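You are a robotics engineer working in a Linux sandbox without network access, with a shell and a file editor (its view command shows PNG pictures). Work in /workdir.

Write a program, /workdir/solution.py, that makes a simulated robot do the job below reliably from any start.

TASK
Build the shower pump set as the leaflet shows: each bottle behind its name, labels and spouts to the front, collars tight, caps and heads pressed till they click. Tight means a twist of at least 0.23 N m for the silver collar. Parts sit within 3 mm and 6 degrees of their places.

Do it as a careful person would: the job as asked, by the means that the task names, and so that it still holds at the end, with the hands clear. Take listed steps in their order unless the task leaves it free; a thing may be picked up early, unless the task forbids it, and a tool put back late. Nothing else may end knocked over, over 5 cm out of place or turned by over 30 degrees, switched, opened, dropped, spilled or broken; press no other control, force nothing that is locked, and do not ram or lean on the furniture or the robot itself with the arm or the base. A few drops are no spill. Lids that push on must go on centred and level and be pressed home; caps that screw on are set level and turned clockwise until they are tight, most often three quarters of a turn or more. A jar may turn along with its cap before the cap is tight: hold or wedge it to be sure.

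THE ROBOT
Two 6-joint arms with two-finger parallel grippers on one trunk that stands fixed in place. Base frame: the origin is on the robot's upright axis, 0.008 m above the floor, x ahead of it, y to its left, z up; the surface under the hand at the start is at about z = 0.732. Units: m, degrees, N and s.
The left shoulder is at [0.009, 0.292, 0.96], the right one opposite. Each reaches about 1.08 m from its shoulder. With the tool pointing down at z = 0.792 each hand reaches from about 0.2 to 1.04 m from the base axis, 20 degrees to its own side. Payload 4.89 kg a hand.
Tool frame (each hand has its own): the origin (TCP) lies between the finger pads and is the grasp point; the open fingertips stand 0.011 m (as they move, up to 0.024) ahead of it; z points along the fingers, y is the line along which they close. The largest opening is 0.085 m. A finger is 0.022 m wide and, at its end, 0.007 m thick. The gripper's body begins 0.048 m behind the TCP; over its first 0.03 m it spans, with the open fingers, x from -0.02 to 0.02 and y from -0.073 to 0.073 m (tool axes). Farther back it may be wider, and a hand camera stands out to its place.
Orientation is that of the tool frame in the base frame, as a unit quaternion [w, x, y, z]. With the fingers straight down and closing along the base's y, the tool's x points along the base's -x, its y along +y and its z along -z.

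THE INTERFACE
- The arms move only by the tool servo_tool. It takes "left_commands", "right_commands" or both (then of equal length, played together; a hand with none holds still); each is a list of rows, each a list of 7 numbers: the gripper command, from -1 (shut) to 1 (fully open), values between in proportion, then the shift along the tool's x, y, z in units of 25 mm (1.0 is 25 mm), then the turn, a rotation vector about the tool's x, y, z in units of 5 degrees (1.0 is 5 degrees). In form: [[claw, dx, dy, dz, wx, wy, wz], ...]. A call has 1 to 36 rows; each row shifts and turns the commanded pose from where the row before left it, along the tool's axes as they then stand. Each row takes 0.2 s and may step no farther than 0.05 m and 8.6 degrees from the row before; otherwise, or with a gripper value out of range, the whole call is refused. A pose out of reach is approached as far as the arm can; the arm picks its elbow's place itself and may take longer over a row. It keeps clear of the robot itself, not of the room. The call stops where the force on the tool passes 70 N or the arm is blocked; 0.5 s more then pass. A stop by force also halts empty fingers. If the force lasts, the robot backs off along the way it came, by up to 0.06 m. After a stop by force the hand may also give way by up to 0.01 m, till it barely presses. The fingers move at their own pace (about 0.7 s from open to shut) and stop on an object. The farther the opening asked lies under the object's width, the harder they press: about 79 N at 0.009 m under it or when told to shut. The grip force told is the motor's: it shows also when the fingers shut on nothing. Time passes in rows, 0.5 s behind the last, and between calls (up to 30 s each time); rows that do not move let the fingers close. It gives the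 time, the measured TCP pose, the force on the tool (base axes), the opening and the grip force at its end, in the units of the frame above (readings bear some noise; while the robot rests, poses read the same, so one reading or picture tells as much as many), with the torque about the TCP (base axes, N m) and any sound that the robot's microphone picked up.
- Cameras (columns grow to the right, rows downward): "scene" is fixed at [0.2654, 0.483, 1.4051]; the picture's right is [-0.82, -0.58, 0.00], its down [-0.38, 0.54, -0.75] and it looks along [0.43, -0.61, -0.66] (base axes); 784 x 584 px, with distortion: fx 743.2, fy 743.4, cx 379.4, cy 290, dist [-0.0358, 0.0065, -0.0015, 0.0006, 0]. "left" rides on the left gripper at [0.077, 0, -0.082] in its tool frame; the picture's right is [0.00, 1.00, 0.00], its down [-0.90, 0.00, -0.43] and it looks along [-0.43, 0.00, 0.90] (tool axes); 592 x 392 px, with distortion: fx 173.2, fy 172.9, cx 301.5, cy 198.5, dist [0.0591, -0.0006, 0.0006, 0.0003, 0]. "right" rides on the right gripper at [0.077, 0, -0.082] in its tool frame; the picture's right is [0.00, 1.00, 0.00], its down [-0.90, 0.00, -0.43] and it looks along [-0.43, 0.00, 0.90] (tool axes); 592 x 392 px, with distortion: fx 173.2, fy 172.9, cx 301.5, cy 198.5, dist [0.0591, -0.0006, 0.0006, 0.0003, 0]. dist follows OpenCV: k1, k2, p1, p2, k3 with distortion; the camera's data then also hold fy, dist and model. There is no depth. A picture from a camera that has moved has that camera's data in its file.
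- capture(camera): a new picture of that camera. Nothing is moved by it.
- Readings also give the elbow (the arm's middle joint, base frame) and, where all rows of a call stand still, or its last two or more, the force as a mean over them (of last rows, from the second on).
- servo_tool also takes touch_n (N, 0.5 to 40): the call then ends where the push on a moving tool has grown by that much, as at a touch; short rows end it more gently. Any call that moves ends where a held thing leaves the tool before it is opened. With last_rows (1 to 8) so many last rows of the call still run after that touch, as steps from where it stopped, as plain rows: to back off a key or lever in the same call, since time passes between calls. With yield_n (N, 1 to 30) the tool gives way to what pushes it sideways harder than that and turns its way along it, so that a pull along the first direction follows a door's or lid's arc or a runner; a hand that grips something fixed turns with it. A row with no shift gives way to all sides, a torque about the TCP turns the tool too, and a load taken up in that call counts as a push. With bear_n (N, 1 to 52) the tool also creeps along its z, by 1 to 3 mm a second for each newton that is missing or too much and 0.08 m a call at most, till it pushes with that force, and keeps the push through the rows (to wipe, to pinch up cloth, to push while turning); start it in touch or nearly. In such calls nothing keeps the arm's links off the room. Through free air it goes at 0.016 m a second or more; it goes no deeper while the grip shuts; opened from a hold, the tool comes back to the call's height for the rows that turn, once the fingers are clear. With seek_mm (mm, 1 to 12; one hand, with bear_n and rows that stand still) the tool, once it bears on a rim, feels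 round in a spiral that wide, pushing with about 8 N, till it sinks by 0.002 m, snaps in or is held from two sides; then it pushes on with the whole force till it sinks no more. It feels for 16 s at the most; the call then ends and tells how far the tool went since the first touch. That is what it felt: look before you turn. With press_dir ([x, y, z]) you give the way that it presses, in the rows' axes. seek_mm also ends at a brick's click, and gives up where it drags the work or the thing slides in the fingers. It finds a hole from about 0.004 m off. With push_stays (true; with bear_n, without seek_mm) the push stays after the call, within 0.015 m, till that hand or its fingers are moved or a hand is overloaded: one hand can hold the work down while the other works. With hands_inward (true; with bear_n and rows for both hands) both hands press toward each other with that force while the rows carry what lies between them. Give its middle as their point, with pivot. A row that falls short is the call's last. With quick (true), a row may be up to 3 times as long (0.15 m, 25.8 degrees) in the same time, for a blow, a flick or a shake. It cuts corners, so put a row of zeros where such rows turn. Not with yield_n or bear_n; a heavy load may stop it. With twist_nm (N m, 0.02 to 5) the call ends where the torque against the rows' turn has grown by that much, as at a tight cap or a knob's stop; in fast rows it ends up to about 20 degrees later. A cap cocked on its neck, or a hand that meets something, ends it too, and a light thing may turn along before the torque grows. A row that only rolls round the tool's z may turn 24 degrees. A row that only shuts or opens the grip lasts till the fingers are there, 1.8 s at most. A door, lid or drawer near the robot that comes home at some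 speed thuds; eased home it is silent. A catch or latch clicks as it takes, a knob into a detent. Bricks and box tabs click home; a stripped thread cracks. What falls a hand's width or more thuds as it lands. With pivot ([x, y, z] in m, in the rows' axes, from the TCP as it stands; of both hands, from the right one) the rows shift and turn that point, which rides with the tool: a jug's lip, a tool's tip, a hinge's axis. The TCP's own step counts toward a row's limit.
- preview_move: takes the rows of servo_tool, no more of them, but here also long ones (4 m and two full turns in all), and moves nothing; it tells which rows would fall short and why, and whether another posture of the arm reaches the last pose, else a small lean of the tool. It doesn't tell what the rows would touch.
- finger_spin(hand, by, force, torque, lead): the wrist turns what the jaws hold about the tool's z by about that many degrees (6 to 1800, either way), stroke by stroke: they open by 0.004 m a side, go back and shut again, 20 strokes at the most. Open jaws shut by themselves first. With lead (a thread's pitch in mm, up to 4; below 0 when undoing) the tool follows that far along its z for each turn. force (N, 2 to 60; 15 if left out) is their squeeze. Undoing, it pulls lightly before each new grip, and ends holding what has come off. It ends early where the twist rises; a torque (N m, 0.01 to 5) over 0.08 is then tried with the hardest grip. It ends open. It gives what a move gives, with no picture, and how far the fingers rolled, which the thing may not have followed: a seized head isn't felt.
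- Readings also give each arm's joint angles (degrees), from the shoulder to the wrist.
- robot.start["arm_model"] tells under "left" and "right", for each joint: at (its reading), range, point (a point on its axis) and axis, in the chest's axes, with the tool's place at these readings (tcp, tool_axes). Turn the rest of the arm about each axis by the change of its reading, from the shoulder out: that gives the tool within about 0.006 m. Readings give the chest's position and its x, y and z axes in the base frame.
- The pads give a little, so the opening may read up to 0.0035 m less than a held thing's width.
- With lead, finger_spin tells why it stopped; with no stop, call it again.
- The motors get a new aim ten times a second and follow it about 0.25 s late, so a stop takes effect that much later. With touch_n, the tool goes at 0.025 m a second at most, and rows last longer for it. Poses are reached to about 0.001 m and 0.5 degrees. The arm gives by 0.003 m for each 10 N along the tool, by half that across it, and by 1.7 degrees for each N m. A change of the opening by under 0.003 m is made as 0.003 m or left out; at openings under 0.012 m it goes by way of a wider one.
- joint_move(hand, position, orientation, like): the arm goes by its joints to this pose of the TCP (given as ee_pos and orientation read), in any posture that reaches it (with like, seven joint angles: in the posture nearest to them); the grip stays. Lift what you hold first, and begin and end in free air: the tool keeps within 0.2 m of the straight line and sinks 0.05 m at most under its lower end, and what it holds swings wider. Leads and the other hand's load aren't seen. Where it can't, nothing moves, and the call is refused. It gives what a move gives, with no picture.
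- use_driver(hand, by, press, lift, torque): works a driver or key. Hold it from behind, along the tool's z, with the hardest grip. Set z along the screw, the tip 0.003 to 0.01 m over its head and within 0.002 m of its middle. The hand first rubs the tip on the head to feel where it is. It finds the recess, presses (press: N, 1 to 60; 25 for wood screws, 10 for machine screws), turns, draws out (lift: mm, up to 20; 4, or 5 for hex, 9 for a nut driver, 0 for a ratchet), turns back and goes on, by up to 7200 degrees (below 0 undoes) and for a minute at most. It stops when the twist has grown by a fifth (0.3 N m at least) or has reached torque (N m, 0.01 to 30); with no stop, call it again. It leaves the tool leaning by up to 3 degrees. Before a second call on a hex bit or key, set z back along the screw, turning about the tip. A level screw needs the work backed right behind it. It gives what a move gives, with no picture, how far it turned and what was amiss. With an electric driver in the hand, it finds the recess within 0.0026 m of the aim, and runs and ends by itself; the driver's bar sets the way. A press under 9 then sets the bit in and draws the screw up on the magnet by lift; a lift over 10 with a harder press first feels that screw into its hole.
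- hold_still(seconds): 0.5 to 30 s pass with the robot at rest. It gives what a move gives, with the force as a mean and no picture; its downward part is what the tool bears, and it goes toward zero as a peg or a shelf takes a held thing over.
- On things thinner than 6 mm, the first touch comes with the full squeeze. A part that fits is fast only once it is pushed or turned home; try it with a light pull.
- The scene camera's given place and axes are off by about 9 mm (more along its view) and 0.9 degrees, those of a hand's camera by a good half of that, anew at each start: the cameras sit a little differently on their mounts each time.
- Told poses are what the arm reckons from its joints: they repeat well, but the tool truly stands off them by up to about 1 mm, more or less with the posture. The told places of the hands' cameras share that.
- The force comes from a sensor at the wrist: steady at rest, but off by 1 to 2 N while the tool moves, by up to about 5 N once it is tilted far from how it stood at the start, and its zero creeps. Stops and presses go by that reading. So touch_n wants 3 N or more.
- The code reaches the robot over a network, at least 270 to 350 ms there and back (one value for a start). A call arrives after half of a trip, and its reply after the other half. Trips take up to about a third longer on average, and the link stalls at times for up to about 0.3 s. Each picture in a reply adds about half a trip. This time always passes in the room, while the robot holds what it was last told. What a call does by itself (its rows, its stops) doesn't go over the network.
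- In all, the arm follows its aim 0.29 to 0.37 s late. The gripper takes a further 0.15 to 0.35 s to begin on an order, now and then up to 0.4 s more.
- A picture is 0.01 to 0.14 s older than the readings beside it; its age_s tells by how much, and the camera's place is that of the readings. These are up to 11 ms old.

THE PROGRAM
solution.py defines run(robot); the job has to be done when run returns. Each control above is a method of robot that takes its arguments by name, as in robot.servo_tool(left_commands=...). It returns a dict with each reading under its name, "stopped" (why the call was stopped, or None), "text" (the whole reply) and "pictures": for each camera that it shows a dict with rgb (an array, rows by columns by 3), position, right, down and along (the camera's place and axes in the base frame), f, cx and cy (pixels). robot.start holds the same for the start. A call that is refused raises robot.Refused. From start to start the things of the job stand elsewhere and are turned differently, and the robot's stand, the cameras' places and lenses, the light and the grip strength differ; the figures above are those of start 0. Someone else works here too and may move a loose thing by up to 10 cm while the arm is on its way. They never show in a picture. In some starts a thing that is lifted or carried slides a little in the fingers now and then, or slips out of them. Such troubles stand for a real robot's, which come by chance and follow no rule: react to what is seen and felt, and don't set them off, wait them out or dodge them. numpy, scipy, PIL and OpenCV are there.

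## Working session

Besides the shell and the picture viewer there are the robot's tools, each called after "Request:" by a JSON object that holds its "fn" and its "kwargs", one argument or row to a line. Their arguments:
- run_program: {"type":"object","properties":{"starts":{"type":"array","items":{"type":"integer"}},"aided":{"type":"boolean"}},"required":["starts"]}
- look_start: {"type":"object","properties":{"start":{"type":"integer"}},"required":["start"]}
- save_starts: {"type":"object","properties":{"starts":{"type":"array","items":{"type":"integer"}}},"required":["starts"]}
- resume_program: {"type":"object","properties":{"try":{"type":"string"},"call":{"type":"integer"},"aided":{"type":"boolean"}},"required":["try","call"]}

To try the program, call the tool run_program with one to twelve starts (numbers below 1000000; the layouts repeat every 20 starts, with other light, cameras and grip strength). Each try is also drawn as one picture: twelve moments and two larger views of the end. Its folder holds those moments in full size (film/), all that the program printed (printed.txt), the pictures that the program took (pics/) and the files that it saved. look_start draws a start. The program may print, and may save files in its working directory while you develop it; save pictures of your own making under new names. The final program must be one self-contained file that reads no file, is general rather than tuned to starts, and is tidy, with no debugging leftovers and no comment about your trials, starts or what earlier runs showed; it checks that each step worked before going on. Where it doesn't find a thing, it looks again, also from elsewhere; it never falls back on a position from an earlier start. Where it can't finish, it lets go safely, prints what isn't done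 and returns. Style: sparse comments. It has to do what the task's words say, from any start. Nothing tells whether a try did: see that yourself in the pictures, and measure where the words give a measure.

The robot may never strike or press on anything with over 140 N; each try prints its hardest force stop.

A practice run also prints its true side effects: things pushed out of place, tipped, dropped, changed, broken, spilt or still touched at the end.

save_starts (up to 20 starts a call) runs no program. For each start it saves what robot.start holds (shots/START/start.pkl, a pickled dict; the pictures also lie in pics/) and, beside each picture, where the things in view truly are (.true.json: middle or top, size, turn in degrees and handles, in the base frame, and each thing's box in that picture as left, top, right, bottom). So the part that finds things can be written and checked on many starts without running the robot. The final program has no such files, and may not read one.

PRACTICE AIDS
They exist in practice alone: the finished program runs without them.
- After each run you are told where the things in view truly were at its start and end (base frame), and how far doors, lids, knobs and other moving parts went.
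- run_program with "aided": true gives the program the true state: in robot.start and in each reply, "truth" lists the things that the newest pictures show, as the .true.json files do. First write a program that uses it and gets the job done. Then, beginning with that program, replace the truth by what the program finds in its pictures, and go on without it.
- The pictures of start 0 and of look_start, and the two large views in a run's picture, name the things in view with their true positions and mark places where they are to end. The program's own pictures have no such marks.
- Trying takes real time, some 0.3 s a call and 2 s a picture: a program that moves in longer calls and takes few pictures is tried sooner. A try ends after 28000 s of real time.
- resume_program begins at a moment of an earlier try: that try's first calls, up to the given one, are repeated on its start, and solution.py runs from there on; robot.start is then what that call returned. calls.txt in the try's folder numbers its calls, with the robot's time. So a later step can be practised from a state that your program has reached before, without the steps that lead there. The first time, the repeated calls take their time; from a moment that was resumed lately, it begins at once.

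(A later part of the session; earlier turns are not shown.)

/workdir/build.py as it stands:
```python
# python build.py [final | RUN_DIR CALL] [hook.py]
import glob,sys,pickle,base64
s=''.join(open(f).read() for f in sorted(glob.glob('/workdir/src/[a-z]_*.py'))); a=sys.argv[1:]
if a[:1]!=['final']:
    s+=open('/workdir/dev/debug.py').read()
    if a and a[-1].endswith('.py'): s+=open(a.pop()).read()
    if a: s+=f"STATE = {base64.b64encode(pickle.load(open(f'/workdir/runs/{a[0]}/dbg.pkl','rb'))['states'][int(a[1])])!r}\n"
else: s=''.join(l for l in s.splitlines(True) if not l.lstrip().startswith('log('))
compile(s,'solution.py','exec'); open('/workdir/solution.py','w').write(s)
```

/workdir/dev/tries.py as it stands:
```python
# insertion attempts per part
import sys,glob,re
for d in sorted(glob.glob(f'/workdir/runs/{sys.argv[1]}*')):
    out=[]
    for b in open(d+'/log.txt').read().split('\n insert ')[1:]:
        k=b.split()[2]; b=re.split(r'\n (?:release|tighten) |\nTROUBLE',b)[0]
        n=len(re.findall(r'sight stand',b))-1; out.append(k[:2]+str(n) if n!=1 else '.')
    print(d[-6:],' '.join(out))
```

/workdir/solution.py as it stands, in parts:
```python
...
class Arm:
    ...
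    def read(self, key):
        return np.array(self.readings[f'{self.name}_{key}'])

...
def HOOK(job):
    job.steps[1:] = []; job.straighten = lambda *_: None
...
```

```bash
cd /workdir && python build.py && grep -c "HOOK(s)\|CHANCE" solution.py; tail -3 solution.py | cut -c1-150; rm -rf /tmp/src_049; cp -r src /tmp/src_049; df -h /workdir | tail -1
```

```text
1
    except Exception: log(traceback.format_exc()); raise
    finally:
        pickle.dump(dict(fits=FITS, views=VIEWS, states=STATES, truth=TRUTH, extra=EXTRA), open('dbg.pkl', 'wb')); log(f'cpu {time.process_time()-t0:.
/dev/vda        252G   16G   66G  20% /
```

Request:
{"fn": "run_program", "kwargs": {
  "starts": [172,173,174,175,176,177,178,179,180,181,182,183]
}}

```text
start 172: the program ran to its end; ended at 1220 s after 505 calls; force stops 0; side effects: none; picture: runs/049_start172/film.png
truly, at the start (base frame, m): pump stand middle [0.766, -0.197, 0.802], turned 75.0 degrees; black drip tray middle [0.554, -0.218, 0.745], turned 53.0 degrees; drip grate middle [0.422, -0.416, 0.748], turned 41.0 degrees; shampoo refill bottle middle [0.85, 0.079, 0.796], turned -102.0 degrees; white pump middle [0.762, -0.417, 0.823], turned -111.0 degrees; conditioner refill bottle middle [0.743, -0.015, 0.796], turned -119.0 degrees; white pump middle [0.746, -0.457, 0.823], turned -111.0 degrees; body wash refill bottle middle [0.779, 0.076, 0.796], turned -104.0 degrees; white pump middle [0.73, -0.498, 0.823], turned -111.0 degrees; bamboo top plate middle [0.513, 0.166, 0.742], turned -109.0 degrees; silver collar middle [0.665, -0.048, 0.745], turned -62.0 degrees; black pump head middle [0.565, -0.344, 0.747], turned -82.0 degrees; silver collar middle [0.657, 0.028, 0.745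], turned -98.0 degrees; black pump head middle [0.645, -0.387, 0.747], turned -93.0 degrees; silver collar middle [0.65, 0.132, 0.745], turned 14.0 degrees; black pump head middle [0.615, -0.474, 0.747], turned -81.0 degrees
truly, at the end (base frame, m): pump stand middle [0.516, -0.159, 0.802], turned 76.0 degrees; black drip tray middle [0.55, -0.168, 0.759], turned -104.0 degrees; drip grate middle [0.55, -0.168, 0.766], turned -104.0 degrees; shampoo refill bottle middle [0.47, -0.209, 0.81], turned 75.0 degrees; white pump middle [0.471, -0.209, 0.835], turned -40.0 degrees; conditioner refill bottle middle [0.485, -0.151, 0.81], turned 75.0 degrees; white pump middle [0.485, -0.151, 0.835], turned -33.0 degrees; body wash refill bottle middle [0.5, -0.094, 0.81], turned 76.0 degrees; white pump middle [0.5, -0.094, 0.835], turned -16.0 degrees; bamboo top plate middle [0.485, -0.151, 0.851], turned -104.0 degrees; silver collar middle [0.47, -0.209, 0.868], turned -156.0 degrees; black pump head middle [0.487, -0.213, 0.906], turned 76.0 degrees; silver collar middle [0.485, -0.151, 0.868], turned -169.0 degrees; black pump head middle [0.501, -0.155, 0.906], turned 76.0 degrees; silver collar middle [0.5, -0.094, 0.868], turned -53.0 degrees; black pump head middle [0.516, -0.098, 0.906], turned 75.0 degrees

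start 173: the program ran to its end; ended at 1019 s after 437 calls; force stops 0; side effects: none; picture: runs/049_start173/film.png
truly, at the start (base frame, m): pump stand middle [0.746, -0.137, 0.8], turned -84.0 degrees; black drip tray middle [0.909, -0.163, 0.745], turned 90.0 degrees; drip grate middle [0.568, -0.389, 0.748], turned -169.0 degrees; shampoo refill bottle middle [0.864, 0.2, 0.795], turned -109.0 degrees; white pump middle [0.886, -0.34, 0.822], turned -103.0 degrees; conditioner refill bottle middle [0.773, 0.058, 0.795], turned -86.0 degrees; white pump middle [0.877, -0.381, 0.822], turned -103.0 degrees; body wash refill bottle middle [0.885, 0.004, 0.795], turned -78.0 degrees; white pump middle [0.867, -0.422, 0.822], turned -103.0 degrees; bamboo top plate middle [0.521, -0.04, 0.742], turned 72.0 degrees; silver collar middle [0.709, 0.046, 0.744], turned 30.0 degrees; black pump head middle [0.687, -0.301, 0.746], turned -125.0 degrees; silver collar middle [0.622, 0.051, 0.744], turned -81.0 degrees; black pump head middle [0.717, -0.368, 0.746], turned 94.0 degrees; silver collar middle [0.589, 0.115, 0.744], turned -62.0 degrees; black pump head middle [0.765, -0.314, 0.746], turned -82.0 degrees
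truly, at the end (base frame, m): pump stand middle [0.456, 0.213, 0.8], turned -99.0 degrees; black drip tray middle [0.423, 0.219, 0.758], turned 81.0 degrees; drip grate middle [0.423, 0.219, 0.765], turned 80.0 degrees; white pump middle [0.478, 0.151, 0.833], turned 109.0 degrees; conditioner refill bottle middle [0.487, 0.209, 0.808], turned -99.0 degrees; white pump middle [0.496, 0.266, 0.833], turned -162.0 degrees; body wash refill bottle middle [0.477, 0.151, 0.808], turned -99.0 degrees; white pump middle [0.487, 0.209, 0.833], turned 111.0 degrees; bamboo top plate middle [0.487, 0.208, 0.849], turned 81.0 degrees; silver collar middle [0.477, 0.151, 0.865], turned -74.0 degrees; black pump head middle [0.48, 0.269, 0.903], turned -99.0 degrees; silver collar middle [0.487, 0.209, 0.865], turned -122.0 degrees; black pump head middle [0.461, 0.154, 0.902], turned -100.0 degrees; silver collar middle [0.497, 0.266, 0.865], turned -165.0 degrees; black pump head middle [0.47, 0.211, 0.902], turned -99.0 degrees; post cap middle [0.505, 0.31, 0.863], turned -142.0 degrees

start 174: the program ran to its end; ended at 1178 s after 476 calls; force stops 0; side effects: none; picture: runs/049_start174/film.png
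truly, at the start (base frame, m): pump stand middle [0.872, -0.098, 0.81], turned 63.0 degrees; black drip tray middle [0.603, -0.185, 0.755], turned 86.0 degrees; drip grate middle [0.6, -0.387, 0.758], turned 77.0 degrees; shampoo refill bottle middle [0.968, 0.242, 0.805], turned 109.0 degrees; white pump middle [0.844, -0.326, 0.831], turned -78.0 degrees; conditioner refill bottle middle [0.844, 0.088, 0.805], turned -85.0 degrees; white pump middle [0.852, -0.367, 0.831], turned -78.0 degrees; body wash refill bottle middle [0.842, 0.201, 0.805], turned -137.0 degrees; white pump middle [0.861, -0.409, 0.831], turned -78.0 degrees; bamboo top plate middle [0.658, 0.035, 0.752], turned -77.0 degrees; silver collar middle [0.781, 0.084, 0.755], turned -83.0 degrees; black pump head middle [0.686, -0.123, 0.756], turned -118.0 degrees; silver collar middle [0.714, 0.186, 0.755], turned -102.0 degrees; black pump head middle [0.682, -0.243, 0.756], turned -69.0 degrees; silver collar middle [0.773, 0.232, 0.755], turned -119.0 degrees; black pump head middle [0.712, -0.331, 0.756], turned -61.0 degrees
truly, at the end (base frame, m): pump stand middle [0.53, -0.25, 0.81], turned 63.0 degrees; black drip tray middle [0.56, -0.265, 0.768], turned -118.0 degrees; drip grate middle [0.56, -0.265, 0.775], turned -117.0 degrees; shampoo refill bottle middle [0.475, -0.286, 0.818], turned 63.0 degrees; white pump middle [0.475, -0.286, 0.843], turned 4.0 degrees; conditioner refill bottle middle [0.502, -0.235, 0.818], turned 63.0 degrees; white pump middle [0.502, -0.235, 0.843], turned -30.0 degrees; body wash refill bottle middle [0.529, -0.184, 0.818], turned 63.0 degrees; white pump middle [0.529, -0.184, 0.843], turned -28.0 degrees; bamboo top plate middle [0.502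, -0.235, 0.859], turned 62.0 degrees; silver collar middle [0.475, -0.286, 0.875], turned -155.0 degrees; black pump head middle [0.517, -0.242, 0.912], turned 63.0 degrees; silver collar middle [0.502, -0.235, 0.875], turned 0.0 degrees; black pump head middle [0.489, -0.294, 0.912], turned 62.0 degrees; silver collar middle [0.529, -0.184, 0.875], turned -106.0 degrees; black pump head middle [0.544, -0.191, 0.912], turned 62.0 degrees

start 175: the program ran to its end; ended at 1297 s after 488 calls; force stops 0; side effects: none; picture: runs/049_start175/film.png
truly, at the start (base frame, m): pump stand middle [0.795, -0.164, 0.81], turned 79.0 degrees; black drip tray middle [0.549, -0.074, 0.748], turned 163.0 degrees; drip grate middle [0.5, -0.246, 0.752], turned 35.0 degrees; shampoo refill bottle middle [0.828, 0.204, 0.804], turned 77.0 degrees; white pump middle [0.783, -0.356, 0.834], turned -92.0 degrees; conditioner refill bottle middle [0.846, 0.022, 0.804], turned -121.0 degrees; white pump middle [0.782, -0.403, 0.834], turned -92.0 degrees; body wash refill bottle middle [0.825, 0.107, 0.804], turned -66.0 degrees; white pump middle [0.78, -0.45, 0.834], turned -92.0 degrees; bamboo top plate middle [0.461, 0.122, 0.745], turned -139.0 degrees; silver collar middle [0.724, 0.043, 0.748], turned 175.0 degrees; black pump head middle [0.636, -0.199, 0.75], turned -44.0 degrees; silver collar middle [0.622, 0.044, 0.748], turned -98.0 degrees; black pump head middle [0.686, -0.342, 0.75], turned -74.0 degrees; silver collar middle [0.624, 0.112, 0.748], turned -95.0 degrees; black pump head middle [0.533, -0.426, 0.75], turned -61.0 degrees
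truly, at the end (base frame, m): pump stand middle [0.515, -0.145, 0.81], turned 79.0 degrees; black drip tray middle [0.553, -0.152, 0.763], turned -101.0 degrees; drip grate middle [0.552, -0.152, 0.771], turned 79.0 degrees; shampoo refill bottle middle [0.467, -0.202, 0.819], turned 78.0 degrees; white pump middle [0.468, -0.202, 0.846], turned 140.0 degrees; conditioner refill bottle middle [0.479, -0.139, 0.819], turned 79.0 degrees; white pump middle [0.48, -0.139, 0.846], turned -12.0 degrees; body wash refill bottle middle [0.492, -0.075, 0.819], turned 79.0 degrees; white pump middle [0.492, -0.075, 0.846], turned -131.0 degrees; bamboo top plate middle [0.48, -0.138, 0.864], turned -101.0 degrees; silver collar middle [0.492, -0.075, 0.882], turned -28.0 degrees; black pump head middle [0.485, -0.206, 0.924], turned 79.0 degrees; silver collar middle [0.467, -0.202, 0.882], turned 53.0 degrees; black pump head middle [0.51, -0.078, 0.924], turned 79.0 degrees; silver collar middle [0.479, -0.139, 0.882], turned 136.0 degrees; black pump head middle [0.498, -0.142, 0.924], turned 79.0 degrees

start 176: the program ran to its end; ended at 1330 s after 531 calls; force stops 0; side effects: none; picture: runs/049_start176/film.png
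truly, at the start (base frame, m): pump stand middle [0.771, -0.193, 0.811], turned -78.0 degrees; black drip tray middle [0.517, -0.101, 0.75], turned 35.0 degrees; drip grate middle [0.429, -0.434, 0.754], turned 108.0 degrees; shampoo refill bottle middle [0.806, 0.156, 0.805], turned -87.0 degrees; white pump middle [0.813, -0.402, 0.834], turned -100.0 degrees; conditioner refill bottle middle [0.848, -0.009, 0.805], turned -71.0 degrees; white pump middle [0.805, -0.447, 0.834], turned -100.0 degrees; body wash refill bottle middle [0.82, 0.067, 0.805], turned 174.0 degrees; white pump middle [0.797, -0.493, 0.834], turned -100.0 degrees; bamboo top plate middle [0.553, 0.118, 0.747], turned -66.0 degrees; silver collar middle [0.761, 0.002, 0.75], turned -85.0 degrees; black pump head middle [0.595, -0.219, 0.752], turned -86.0 degrees; silver collar middle [0.677, 0.004, 0.75], turned -60.0 degrees; black pump head middle [0.519, -0.308, 0.752], turned -86.0 degrees; silver collar middle [0.701, 0.099, 0.75], turned -79.0 degrees; black pump head middle [0.664, -0.387, 0.752], turned 145.0 degrees
truly, at the end (base frame, m): pump stand middle [0.44, -0.039, 0.811], turned -78.0 degrees; black drip tray middle [0.404, -0.046, 0.765], turned 102.0 degrees; drip grate middle [0.404, -0.047, 0.772], turned -78.0 degrees; shampoo refill bottle middle [0.461, 0.029, 0.819], turned -80.0 degrees; white pump middle [0.461, 0.03, 0.846], turned 159.0 degrees; conditioner refill bottle middle [0.473, -0.033, 0.819], turned -78.0 degrees; white pump middle [0.473, -0.033, 0.846], turned -169.0 degrees; body wash refill bottle middle [0.486, -0.094, 0.819], turned -79.0 degrees; white pump middle [0.486, -0.094, 0.846], turned -172.0 degrees; bamboo top plate middle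 [0.474, -0.032, 0.863], turned -78.0 degrees; silver collar middle [0.486, -0.094, 0.88], turned -105.0 degrees; black pump head middle [0.444, 0.026, 0.921], turned -79.0 degrees; silver collar middle [0.461, 0.029, 0.88], turned -55.0 degrees; black pump head middle [0.456, -0.037, 0.922], turned -79.0 degrees; silver collar middle [0.473, -0.033, 0.88], turned -101.0 degrees; black pump head middle [0.468, -0.098, 0.921], turned -78.0 degrees
@76 ('bottle', 0) Trying again: the part slipped out.

start 177: the program ran to its end; ended at 1067 s after 438 calls; force stops 0; side effects: none; picture: runs/049_start177/film.png
truly, at the start (base frame, m): pump stand middle [0.724, -0.068, 0.811], turned -100.0 degrees; black drip tray middle [0.452, -0.178, 0.755], turned -105.0 degrees; drip grate middle [0.584, -0.12, 0.758], turned -87.0 degrees; shampoo refill bottle middle [0.74, 0.327, 0.806], turned 110.0 degrees; white pump middle [0.758, -0.261, 0.833], turned -96.0 degrees; conditioner refill bottle middle [0.789, 0.131, 0.806], turned -118.0 degrees; white pump middle [0.753, -0.304, 0.833], turned -96.0 degrees; body wash refill bottle middle [0.71, 0.182, 0.806], turned -84.0 degrees; white pump middle [0.749, -0.347, 0.833], turned -96.0 degrees; bamboo top plate middle [0.483, 0.113, 0.751], turned -110.0 degrees; silver collar middle [0.592, 0.024, 0.754], turned -86.0 degrees; black pump head middle [0.647, -0.24, 0.756], turned -87.0 degrees; silver collar middle [0.582, 0.184, 0.754], turned -81.0 degrees; black pump head middle [0.589, -0.313, 0.756], turned -107.0 degrees; silver collar middle [0.662, 0.239, 0.754], turned -84.0 degrees; black pump head middle [0.66, -0.376, 0.756], turned 131.0 degrees
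truly, at the end (base frame, m): pump stand middle [0.696, -0.026, 0.811], turned -115.0 degrees; black drip tray middle [0.665, -0.012, 0.768], turned -115.0 degrees; drip grate middle [0.666, -0.012, 0.775], turned -115.0 degrees; shampoo refill bottle middle [0.752, 0.014, 0.819], turned -115.0 degrees; white pump middle [0.752, 0.015, 0.844], turned -24.0 degrees; conditioner refill bottle middle [0.725, -0.039, 0.819], turned -115.0 degrees; white pump middle [0.725, -0.039, 0.844], turned 143.0 degrees; body wash refill bottle middle [0.702, -0.093, 0.819], turned -115.0 degrees; white pump middle [0.702, -0.093, 0.844], turned 125.0 degrees; bamboo top plate middle [0.726, -0.04, 0.86], turned 65.0 degrees; silver collar middle [0.752, 0.014, 0.877], turned -76.0 degrees; black pump head middle [0.737, 0.022, 0.915], turned -115.0 degrees; silver collar middle [0.725, -0.039, 0.877], turned -132.0 degrees; black pump head middle [0.71, -0.032, 0.915], turned -115.0 degrees; silver collar middle [0.702, -0.093, 0.877], turned -107.0 degrees; black pump head middle [0.687, -0.086, 0.915], turned -115.0 degrees
@42 ('grate', 0) Trying again: the grate has moved.

start 178: the program ran to its end; ended at 1159 s after 479 calls; force stops 0; side effects: none; picture: runs/049_start178/film.png
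truly, at the start (base frame, m): pump stand middle [0.69, -0.117, 0.809], turned -117.0 degrees; black drip tray middle [0.423, -0.203, 0.751], turned 92.0 degrees; drip grate middle [0.442, -0.449, 0.755], turned -53.0 degrees; shampoo refill bottle middle [0.806, 0.203, 0.804], turned 16.0 degrees; white pump middle [0.753, -0.319, 0.831], turned -99.0 degrees; conditioner refill bottle middle [0.721, 0.073, 0.804], turned -99.0 degrees; white pump middle [0.746, -0.363, 0.831], turned -99.0 degrees; body wash refill bottle middle [0.717, 0.179, 0.804], turned -85.0 degrees; white pump middle [0.738, -0.407, 0.831], turned -99.0 degrees; bamboo top plate middle [0.415, 0.034, 0.748], turned -54.0 degrees; silver collar middle [0.548, 0.009, 0.751], turned -80.0 degrees; black pump head middle [0.506, -0.171, 0.753], turned -99.0 degrees; silver collar middle [0.616, 0.072, 0.751], turned -45.0 degrees; black pump head middle [0.548, -0.294, 0.753], turned -114.0 degrees; silver collar middle [0.574, 0.206, 0.751], turned -101.0 degrees; black pump head middle [0.586, -0.417, 0.753], turned -50.0 degrees
truly, at the end (base frame, m): pump stand middle [0.651, -0.114, 0.809], turned -102.0 degrees; black drip tray middle [0.616, -0.107, 0.765], turned 78.0 degrees; drip grate middle [0.616, -0.107, 0.772], turned 78.0 degrees; shampoo refill bottle middle [0.696, -0.062, 0.818], turned -103.0 degrees; white pump middle [0.696, -0.062, 0.843], turned 138.0 degrees; conditioner refill bottle middle [0.684, -0.12, 0.818], turned -102.0 degrees; white pump middle [0.683, -0.121, 0.843], turned -174.0 degrees; body wash refill bottle middle [0.671, -0.181, 0.818], turned -102.0 degrees; white pump middle [0.671, -0.181, 0.843], turned 168.0 degrees; bamboo top plate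 middle [0.683, -0.121, 0.86], turned 78.0 degrees; silver collar middle [0.684, -0.12, 0.877], turned -128.0 degrees; black pump head middle [0.679, -0.058, 0.916], turned -102.0 degrees; silver collar middle [0.696, -0.062, 0.877], turned -123.0 degrees; black pump head middle [0.667, -0.117, 0.916], turned -102.0 degrees; silver collar middle [0.671, -0.181, 0.877], turned 149.0 degrees; black pump head middle [0.654, -0.177, 0.916], turned -102.0 degrees
@132 ('plate', 0) Trying again: the part slipped out.

start 179: the program ran to its end; ended at 1159 s after 467 calls; force stops 0; side effects: none; picture: runs/049_start179/film.png
truly, at the start (base frame, m): pump stand middle [0.696, 0.022, 0.796], turned -179.0 degrees; black drip tray middle [0.562, 0.155, 0.741], turned 178.0 degrees; drip grate middle [0.55, -0.152, 0.745], turned 177.0 degrees; shampoo refill bottle middle [0.89, 0.282, 0.791], turned -9.0 degrees; white pump middle [0.791, -0.198, 0.817], turned -107.0 degrees; conditioner refill bottle middle [0.802, 0.149, 0.791], turned -109.0 degrees; white pump middle [0.779, -0.238, 0.817], turned -107.0 degrees; body wash refill bottle middle [0.885, 0.193, 0.791], turned -15.0 degrees; white pump middle [0.766, -0.278, 0.817], turned -107.0 degrees; bamboo top plate middle [0.506, 0.324, 0.738], turned 57.0 degrees; silver collar middle [0.699, 0.145, 0.741], turned -103.0 degrees; black pump head middle [0.594, -0.207, 0.743], turned -104.0 degrees; silver collar middle [0.619, 0.219, 0.741], turned -89.0 degrees; black pump head middle [0.61, -0.252, 0.743], turned -92.0 degrees; silver collar middle [0.711, 0.199, 0.741], turned -105.0 degrees; black pump head middle [0.619, -0.36, 0.743], turned -93.0 degrees
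truly, at the end (base frame, m): pump stand middle [0.697, 0.022, 0.796], turned -179.0 degrees; black drip tray middle [0.696, 0.055, 0.754], turned -179.0 degrees; drip grate middle [0.697, 0.055, 0.761], turned -179.0 degrees; shampoo refill bottle middle [0.756, -0.009, 0.804], turned -179.0 degrees; white pump middle [0.756, -0.009, 0.828], turned 43.0 degrees; conditioner refill bottle middle [0.698, -0.009, 0.804], turned 180.0 degrees; white pump middle [0.698, -0.01, 0.828], turned 78.0 degrees; body wash refill bottle middle [0.641, -0.011, 0.804], turned -179.0 degrees; white pump middle [0.641, -0.011, 0.828], turned 64.0 degrees; bamboo top plate middle [0.698, -0.01, 0.844], turned 1.0 degrees; silver collar middle [0.756, -0.009, 0.859], turned -132.0 degrees; black pump head middle [0.641, 0.006, 0.897], turned -179.0 degrees; silver collar middle [0.641, -0.011, 0.859], turned -119.0 degrees; black pump head middle [0.697, 0.007, 0.897], turned -180.0 degrees; silver collar middle [0.698, -0.009, 0.859], turned -73.0 degrees; black pump head middle [0.756, 0.007, 0.897], turned -179.0 degrees

start 180: the program ran to its end; ended at 1260 s after 489 calls; force stops 0; side effects: none; picture: runs/049_start180/film.png
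truly, at the start (base frame, m): pump stand middle [0.683, -0.176, 0.8], turned -97.0 degrees; black drip tray middle [0.54, -0.152, 0.74], turned -97.0 degrees; drip grate middle [0.442, -0.187, 0.744], turned 110.0 degrees; shampoo refill bottle middle [0.758, 0.195, 0.795], turned -87.0 degrees; white pump middle [0.736, -0.392, 0.823], turned -115.0 degrees; conditioner refill bottle middle [0.761, -0.009, 0.795], turned -94.0 degrees; white pump middle [0.717, -0.434, 0.823], turned -115.0 degrees; body wash refill bottle middle [0.76, 0.1, 0.795], turned -128.0 degrees; white pump middle [0.698, -0.475, 0.823], turned -115.0 degrees; bamboo top plate middle [0.516, 0.093, 0.737], turned 120.0 degrees; silver collar middle [0.696, 0.015, 0.74], turned -84.0 degrees; black pump head middle [0.567, -0.339, 0.742], turned -56.0 degrees; silver collar middle [0.644, 0.051, 0.74], turned -96.0 degrees; black pump head middle [0.543, -0.393, 0.742], turned -89.0 degrees; silver collar middle [0.672, 0.119, 0.74], turned 11.0 degrees; black pump head middle [0.582, -0.473, 0.742], turned -129.0 degrees
truly, at the end (base frame, m): pump stand middle [0.44, -0.16, 0.8], turned -97.0 degrees; black drip tray middle [0.403, -0.156, 0.755], turned -97.0 degrees; drip grate middle [0.404, -0.156, 0.762], turned -96.0 degrees; shampoo refill bottle middle [0.481, -0.1, 0.809], turned -97.0 degrees; white pump middle [0.481, -0.1, 0.835], turned 171.0 degrees; conditioner refill bottle middle [0.474, -0.164, 0.809], turned -98.0 degrees; white pump middle [0.474, -0.163, 0.835], turned 176.0 degrees; body wash refill bottle middle [0.466, -0.225, 0.809], turned -97.0 degrees; white pump middle [0.466, -0.225, 0.835], turned 137.0 degrees; bamboo top plate middle [0.473,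 -0.163, 0.852], turned 84.0 degrees; silver collar middle [0.474, -0.164, 0.869], turned 180.0 degrees; black pump head middle [0.463, -0.098, 0.91], turned -97.0 degrees; silver collar middle [0.481, -0.1, 0.869], turned 168.0 degrees; black pump head middle [0.457, -0.161, 0.91], turned -97.0 degrees; silver collar middle [0.466, -0.225, 0.869], turned -86.0 degrees; black pump head middle [0.449, -0.223, 0.91], turned -96.0 degrees
@27 ('tray', 0) Trying again: the part slipped out.
@130 ('bottle', 2) Trying again: the part slipped out.

start 181: the program ran to its end; ended at 933 s after 404 calls; force stops 0; side effects: none; picture: runs/049_start181/film.png
truly, at the start (base frame, m): pump stand middle [0.817, -0.067, 0.812], turned -76.0 degrees; black drip tray middle [0.649, 0.008, 0.754], turned 92.0 degrees; drip grate middle [0.645, -0.263, 0.757], turned -95.0 degrees; shampoo refill bottle middle [0.795, 0.324, 0.806], turned -120.0 degrees; white pump middle [0.912, -0.281, 0.834], turned -84.0 degrees; conditioner refill bottle middle [0.831, 0.137, 0.806], turned -77.0 degrees; white pump middle [0.917, -0.325, 0.834], turned -84.0 degrees; body wash refill bottle middle [0.832, 0.246, 0.806], turned -71.0 degrees; white pump middle [0.922, -0.369, 0.834], turned -84.0 degrees; bamboo top plate middle [0.92, 0.164, 0.75], turned 95.0 degrees; silver collar middle [0.753, 0.116, 0.753], turned -82.0 degrees; black pump head middle [0.82, -0.241, 0.755], turned -84.0 degrees; silver collar middle [0.667, 0.162, 0.753], turned -83.0 degrees; black pump head middle [0.726, -0.283, 0.755], turned -70.0 degrees; silver collar middle [0.621, 0.231, 0.753], turned 19.0 degrees; black pump head middle [0.767, -0.356, 0.755], turned -100.0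 degrees
truly, at the end (base frame, m): pump stand middle [0.635, -0.054, 0.812], turned -76.0 degrees; black drip tray middle [0.601, -0.063, 0.767], turned 104.0 degrees; drip grate middle [0.601, -0.063, 0.775], turned -76.0 degrees; shampoo refill bottle middle [0.653, 0.013, 0.82], turned -76.0 degrees; white pump middle [0.668, -0.046, 0.846], turned -77.0 degrees; conditioner refill bottle middle [0.668, -0.046, 0.82], turned -77.0 degrees; white pump middle [0.653, 0.013, 0.846], turned -88.0 degrees; body wash refill bottle middle [0.682, -0.106, 0.82], turned -76.0 degrees; white pump middle [0.682, -0.106, 0.846], turned -73.0 degrees; bamboo top plate middle [0.667, -0.045, 0.862], turned 104.0 degrees; silver collar middle [0.653, 0.013, 0.879], turned -106.0 degrees; black pump head middle [0.666, -0.11, 0.919], turned -76.0 degrees; silver collar middle [0.668, -0.046, 0.879], turned -147.0 degrees; black pump head middle [0.636, 0.009, 0.919], turned -76.0 degrees; silver collar middle [0.682, -0.106, 0.879], turned -173.0 degrees; black pump head middle [0.651, -0.05, 0.919], turned -76.0 degrees

start 182: the program ran to its end; ended at 1185 s after 455 calls; force stops 0; side effects: none; picture: runs/049_start182/film.png
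truly, at the start (base frame, m): pump stand middle [0.783, 0.115, 0.821], turned 9.0 degrees; black drip tray middle [0.531, -0.15, 0.759], turned -155.0 degrees; drip grate middle [0.663, -0.327, 0.763], turned 5.0 degrees; shampoo refill bottle middle [0.831, 0.37, 0.815], turned -87.0 degrees; white pump middle [0.875, -0.096, 0.844], turned -81.0 degrees; conditioner refill bottle middle [0.809, 0.253, 0.815], turned -102.0 degrees; white pump middle [0.882, -0.143, 0.844], turned -81.0 degrees; body wash refill bottle middle [0.75, 0.354, 0.815], turned 31.0 degrees; white pump middle [0.89, -0.189, 0.844], turned -81.0 degrees; bamboo top plate middle [0.492, 0.15, 0.755], turned -134.0 degrees; silver collar middle [0.718, 0.268, 0.758], turned 142.0 degrees; black pump head middle [0.639, -0.036, 0.76], turned -117.0 degrees; silver collar middle [0.658, 0.295, 0.758], turned -168.0 degrees; black pump head middle [0.725, -0.122, 0.76], turned -59.0 degrees; silver collar middle [0.592, 0.32, 0.758], turned -102.0 degrees; black pump head middle [0.673, -0.24, 0.76], turned -100.0 degrees
truly, at the end (base frame, m): pump stand middle [0.53, -0.205, 0.821], turned 84.0 degrees; black drip tray middle [0.567, -0.209, 0.774], turned 84.0 degrees; drip grate middle [0.567, -0.209, 0.781], turned 84.0 degrees; shampoo refill bottle middle [0.487, -0.266, 0.829], turned 84.0 degrees; white pump middle [0.501, -0.138, 0.857], turned -130.0 degrees; conditioner refill bottle middle [0.495, -0.201, 0.829], turned 84.0 degrees; white pump middle [0.494, -0.201, 0.857], turned 84.0 degrees; body wash refill bottle middle [0.501, -0.137, 0.829], turned 83.0 degrees; white pump middle [0.487, -0.266, 0.857], turned -156.0 degrees; bamboo top plate middle [0.494, -0.201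, 0.874], turned 84.0 degrees; silver collar middle [0.487, -0.266, 0.892], turned 41.0 degrees; black pump head middle [0.505, -0.268, 0.934], turned 84.0 degrees; silver collar middle [0.495, -0.201, 0.892], turned 90.0 degrees; black pump head middle [0.519, -0.139, 0.934], turned 84.0 degrees; silver collar middle [0.501, -0.137, 0.892], turned 154.0 degrees; black pump head middle [0.512, -0.203, 0.934], turned 84.0 degrees

start 183: the program ran to its end; ended at 1163 s after 454 calls; force stops 0; side effects: none; picture: runs/049_start183/film.png
truly, at the start (base frame, m): pump stand middle [0.847, 0.115, 0.817], turned 96.0 degrees; black drip tray middle [0.535, 0.153, 0.755], turned 28.0 degrees; drip grate middle [0.592, -0.009, 0.758], turned -111.0 degrees; shampoo refill bottle middle [0.835, 0.487, 0.811], turned -96.0 degrees; white pump middle [0.882, -0.094, 0.84], turned -95.0 degrees; conditioner refill bottle middle [0.816, 0.297, 0.811], turned -139.0 degrees; white pump middle [0.878, -0.141, 0.84], turned -95.0 degrees; body wash refill bottle middle [0.808, 0.388, 0.811], turned 134.0 degrees; white pump middle [0.874, -0.188, 0.84], turned -95.0 degrees; bamboo top plate middle [0.577, 0.403, 0.751], turned 99.0 degrees; silver collar middle [0.707, 0.248, 0.754], turned -76.0 degrees; black pump head middle [0.73, 0.036, 0.756], turned -65.0 degrees; silver collar middle [0.663, 0.317, 0.754], turned -88.0 degrees; black pump head middle [0.746, -0.047, 0.756], turned -121.0 degrees; silver collar middle [0.694, 0.458, 0.754], turned -63.0 degrees; black pump head middle [0.677, -0.176, 0.756], turned -81.0 degrees
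truly, at the end (base frame, m): pump stand middle [0.589, 0.05, 0.817], turned 96.0 degrees; black drip tray middle [0.626, 0.053, 0.769], turned -84.0 degrees; drip grate middle [0.625, 0.053, 0.777], turned 96.0 degrees; shampoo refill bottle middle [0.56, -0.019, 0.825], turned 94.0 degrees; white pump middle [0.547, 0.111, 0.853], turned 28.0 degrees; conditioner refill bottle middle [0.554, 0.046, 0.825], turned 95.0 degrees; white pump middle [0.554, 0.046, 0.853], turned -156.0 degrees; body wash refill bottle middle [0.548, 0.111, 0.825], turned 96.0 degrees; white pump middle [0.56, -0.018, 0.853], turned -159.0 degrees; bamboo top plate middle [0.554, 0.046, 0.871], turned -84.0 degrees; silver collar middle [0.56, -0.019, 0.888], turned -24.0 degrees; black pump head middle [0.578, -0.017, 0.93], turned 96.0 degrees; silver collar middle [0.554, 0.046, 0.888], turned -18.0 degrees; black pump head middle [0.572, 0.048, 0.93], turned 95.0 degrees; silver collar middle [0.548, 0.111, 0.888], turned 4.0 degrees; black pump head middle [0.566, 0.113, 0.93], turned 96.0 degrees
```

```bash
cd /workdir && python dev/tries.py 049; for d in runs/049_*; do echo "$(basename $d) snaps $(grep -c "snap" $d/log.txt) | push $(grep PUSH $d/log.txt | awk '{printf "%s:%s:%s ", substr($2,1,1),$3,substr($4,1,1)}') | tight $(grep TIGHT $d/log.txt | awk '{printf "%s/%s/%s ",$2,$4,$6}') | $(grep -o "crack[a-z]*\|thud[a-z]*" $d/log.txt | sort | uniq -c | tr '\n' ' ')"; done
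```

```text
art172 . . bo4 . . . . . . . . . . . . . .
art173 . . . . . . . . . . . . . . . . .
art174 . . . . bo2 . . . . . . . . . . . .
art175 . . . . . . . . . . . . . . . . .
art176 . . bo-1 . . . . . . . . . . . . . he3 .
art177 . . . . . . . . . . . . . . . . .
art178 . . . . . pl-1 . . ca3 . . . . . . . . .
art179 tr4 . . . . . . . . . . . . . . . .
art180 tr-1 . . . . bo-1 . . . . . . . . . . . . .
art181 . . . . . . . . . . . . . . . . .
art182 . . . . . . . . . . . . . . . . .
art183 . . . . bo2 . . . . . . . . . . . .
049_start172 snaps 5 | push c:29:T c:32:F c:43:T h:29:T h:21:T h:22:T  | tight 0.41/1420/13.3 0.37/1421/11.3 0.42/1398/11.0  | 
049_start173 snaps 5 | push c:18:T c:23:T h:11:T h:27:T h:11:T  | tight 0.38/1236/10.9 0.36/1197/9.6 0.39/1236/9.2  | 
049_start174 snaps 5 | push c:29:T c:14:T h:26:T h:14:T h:23:T  | tight 0.42/1222/9.2 0.40/1181/8.9 0.36/1351/9.4  | 
049_start175 snaps 5 | push c:27:F c:50:T c:23:F c:41:T h:13:T h:16:T h:8:T  | tight 0.52/1113/9.3 0.40/1101/10.0 0.37/1267/10.8  | 
049_start176 snaps 5 | push c:8:T c:17:T h:11:T h:25:F h:17:F h:8:T h:7:T  | tight 0.49/1167/9.5 0.48/1165/9.4 0.47/1164/9.1  | 
049_start177 snaps 5 | push c:12:T c:5:T h:38:T h:23:T h:25:T  | tight 0.38/1109/8.8 0.40/1109/9.2 0.46/1130/8.5  | 
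049_start178 snaps 5 | push c:12:T c:8:T h:38:T h:25:T h:35:T  | tight 0.43/1199/9.1 0.38/1197/9.8 0.45/1198/9.6  | 
049_start179 snaps 5 | push c:19:T c:33:T h:24:T h:26:T h:34:T  | tight 0.37/1420/11.0 0.40/1422/10.9 0.41/1424/10.8  | 
049_start180 snaps 5 | push c:23:T c:27:F c:28:T h:1:T h:-0:T h:-0:T  | tight 0.42/1251/10.8 0.42/1271/10.7 0.38/1274/10.8  | 
049_start181 snaps 5 | push c:23:T c:33:T h:6:T h:6:T h:7:T  | tight 0.42/1007/8.0 0.44/1006/8.0 0.48/1007/7.9  | 
049_start182 snaps 5 | push c:8:T c:15:T h:15:T h:23:T h:26:T  | tight 0.50/1078/9.0 0.40/1078/8.6 0.49/1098/9.5  | 
049_start183 snaps 5 | push c:0:T c:15:T h:-0:T h:0:T h:1:T  | tight 0.36/1248/11.3 0.36/1280/10.6 0.46/1302/11.3  | 
```

View /workdir/runs/049_start177/film.png

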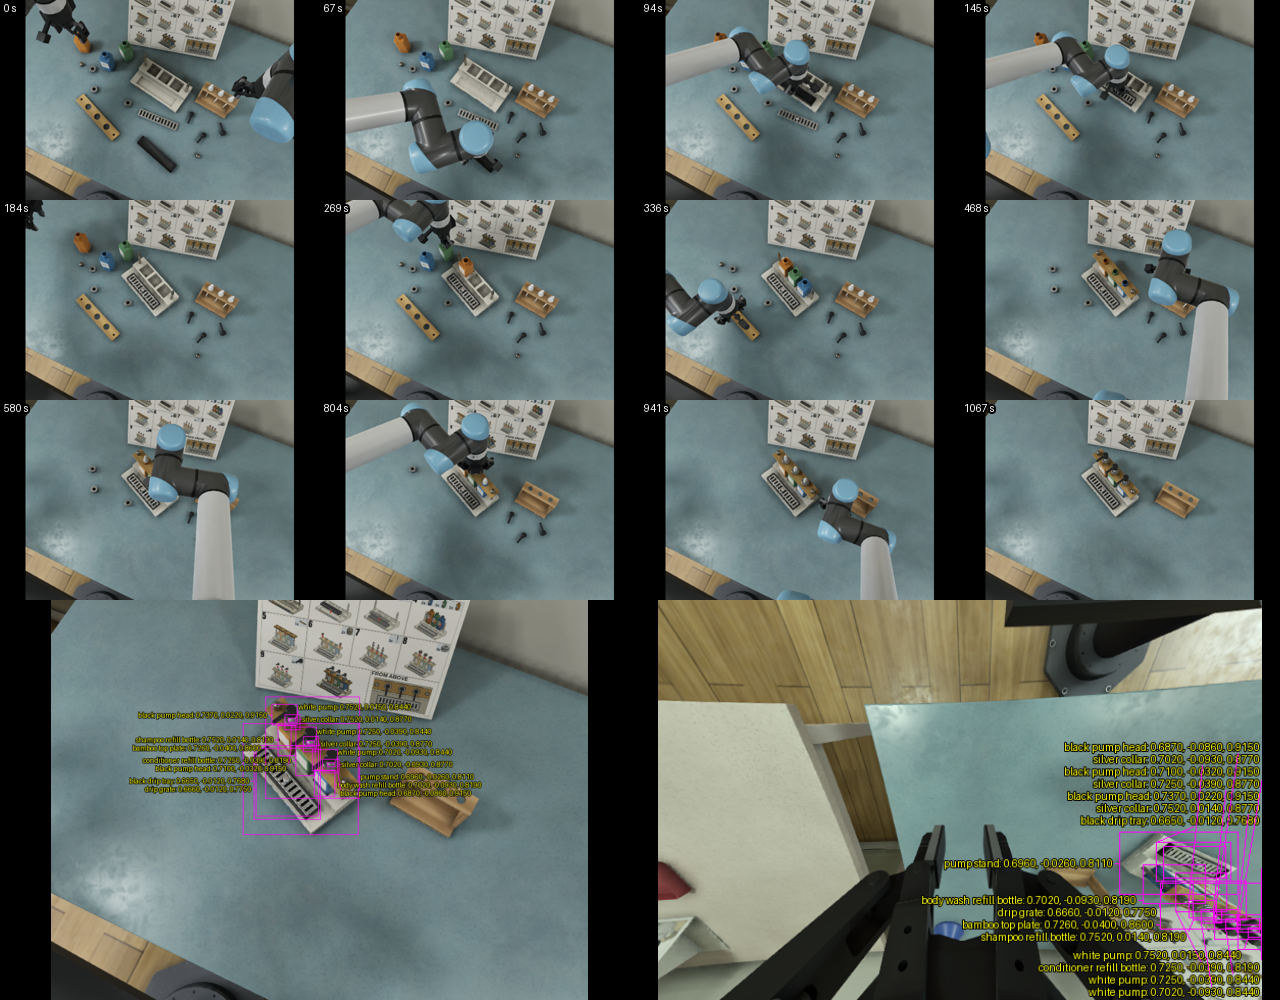

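```bash
cd /workdir && python build.py final && wc -l solution.py && awk 'length>120' solution.py; (python -m pyflakes solution.py 2>&1 || true) | head; grep -n "log(\|open(\|pickle\|truth\|HOOK\|start[0-9]\|TODO\|debug" solution.py; grep -n "print(" solution.py; grep -n "#" solution.py; sed -n 1,30p solution.py; python - <<'EOF'
import ast,re
s=open('/workdir/solution.py').read(); t=ast.parse(s)
names=[n.name for n in ast.walk(t) if isinstance(n,(ast.FunctionDef,ast.ClassDef))]
for n in t.body:
    if isinstance(n,ast.Assign): names+=[x.id for tg in n.targets for x in ast.walk(tg) if isinstance(x,ast.Name)]
    if isinstance(n,(ast.Import,ast.ImportFrom)): names+=[a.asname or a.name for a in n.names]
print('unused:',[n for n in set(names) if len(re.findall(rf'\b{n}\b',s))<2])
for f in ast.walk(t):
    if isinstance(f,ast.FunctionDef):
        st={x.id for x in ast.walk(f) if isinstance(x,ast.Name) and isinstance(x.ctx,ast.Store)}; ld={x.id for x in ast.walk(f) if isinstance(x,ast.Name) and isinstance(x.ctx,ast.Load)}
        if st-ld-{'_'}: print(f.name,st-ld-{'_'})
EOF
```

```text
1843 solution.py
python3.13: No module named pyflakes
626:    return np.log(sample(view.rgb, view.project(points)[None])[0] + 5.0)
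1821:                print(f'Trying again: {trouble}.')
1838:        print(f'Stopped: {trouble}.')
1840:        print('Not fitted:', ', '.join(f'{kind} {slot + 1}' for kind, slot in job.steps))
80:# Shapes, in mm for a set of nominal size. The front of every part is its -y side.
168:# The heights at which a part that has fallen may lie, and its ways of lying.
271:# Seeing
673:# Moving
680:SINK = 8 * MM  # the most in one row, so that a force stop comes in time
681:GIVE = 0.3 * MM  # for each newton
825:# Planning
839:# Grips by a wall or through holes, to fetch a part that lies against something.
845:# The first grip on a fallen part serves to right it, the others to fetch it out of a tight place.
859:# Cost, skew, shift and depth: the first is the proper one, the others are for want of room.
1066:# The job
1068:# Where parts go, in the leaflet's order and in mm from the stand: their heights when set on and when home,
1069:# how far above the first they meet their seat, and the turns that they may have.
1086:# For each attempt at a seat, by how many mm the aim is shifted and its corners are swung round.
1111:    # Finding things
1311:    # Handling things
1536:    # Fitting parts
1586:                # Fingers that slide down a part can't make it click; it is then pressed from above.
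1760:            # What has clicked is fast, and lifting it for another attempt would lift the stand.
"""Builds the shower pump set: finds the parts with the hand cameras and fits them in the leaflet's order."""
import collections
import contextlib
import copy
import functools
import itertools

import cv2
import numpy as np
from numpy.linalg import norm, solve
from scipy import fft, ndimage
from scipy.spatial import ConvexHull
from scipy.spatial.transform import Rotation

MM = 0.001
X, Y, UP = np.eye(3)
SIDES = {'left': 1, 'right': -1}
QUARTERS = range(0, 360, 90)


def turn(degrees, axis=UP):
    return Rotation.from_rotvec(np.radians(degrees) * np.asarray(axis, float)).as_matrix()


def unit(v):
    return v / np.maximum(norm(v, axis=-1, keepdims=True), 1e-12)


def apart(a, b):
    """The distance between two points as seen from above."""
unused: ['__matmul__', 'run']
calibrate {'mount'}
```

```bash
cd /workdir && ls runs/049_start173 runs/049_start173/film | head -40; ls runs/049_start173/pics | tail -4; sed -n '1,3p;300,304p' runs/049_start173/calls.txt | cut -c1-250; grep -c snap runs/049_start173/calls.txt
```

```text
runs/049_start173:
calls.txt
dbg.pkl
film
film.png
log.txt
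pics
printed.txt
solution.py

runs/049_start173/film:
00_0s.png
01_57s.png
02_102s.png
03_136s.png
04_174s.png
05_252s.png
06_316s.png
07_443s.png
08_551s.png
09_690s.png
10_956s.png
11_1019s.png
476_right.json
476_right.png
485_right.json
485_right.png
1 2.2 s servo_tool
2 2.5 s capture
3 3.0 s capture
300 694.5 s servo_tool
301 696.2 s servo_tool
302 703.3 s servo_tool
303 704.5 s servo_tool
304 706.0 s servo_tool
0
```

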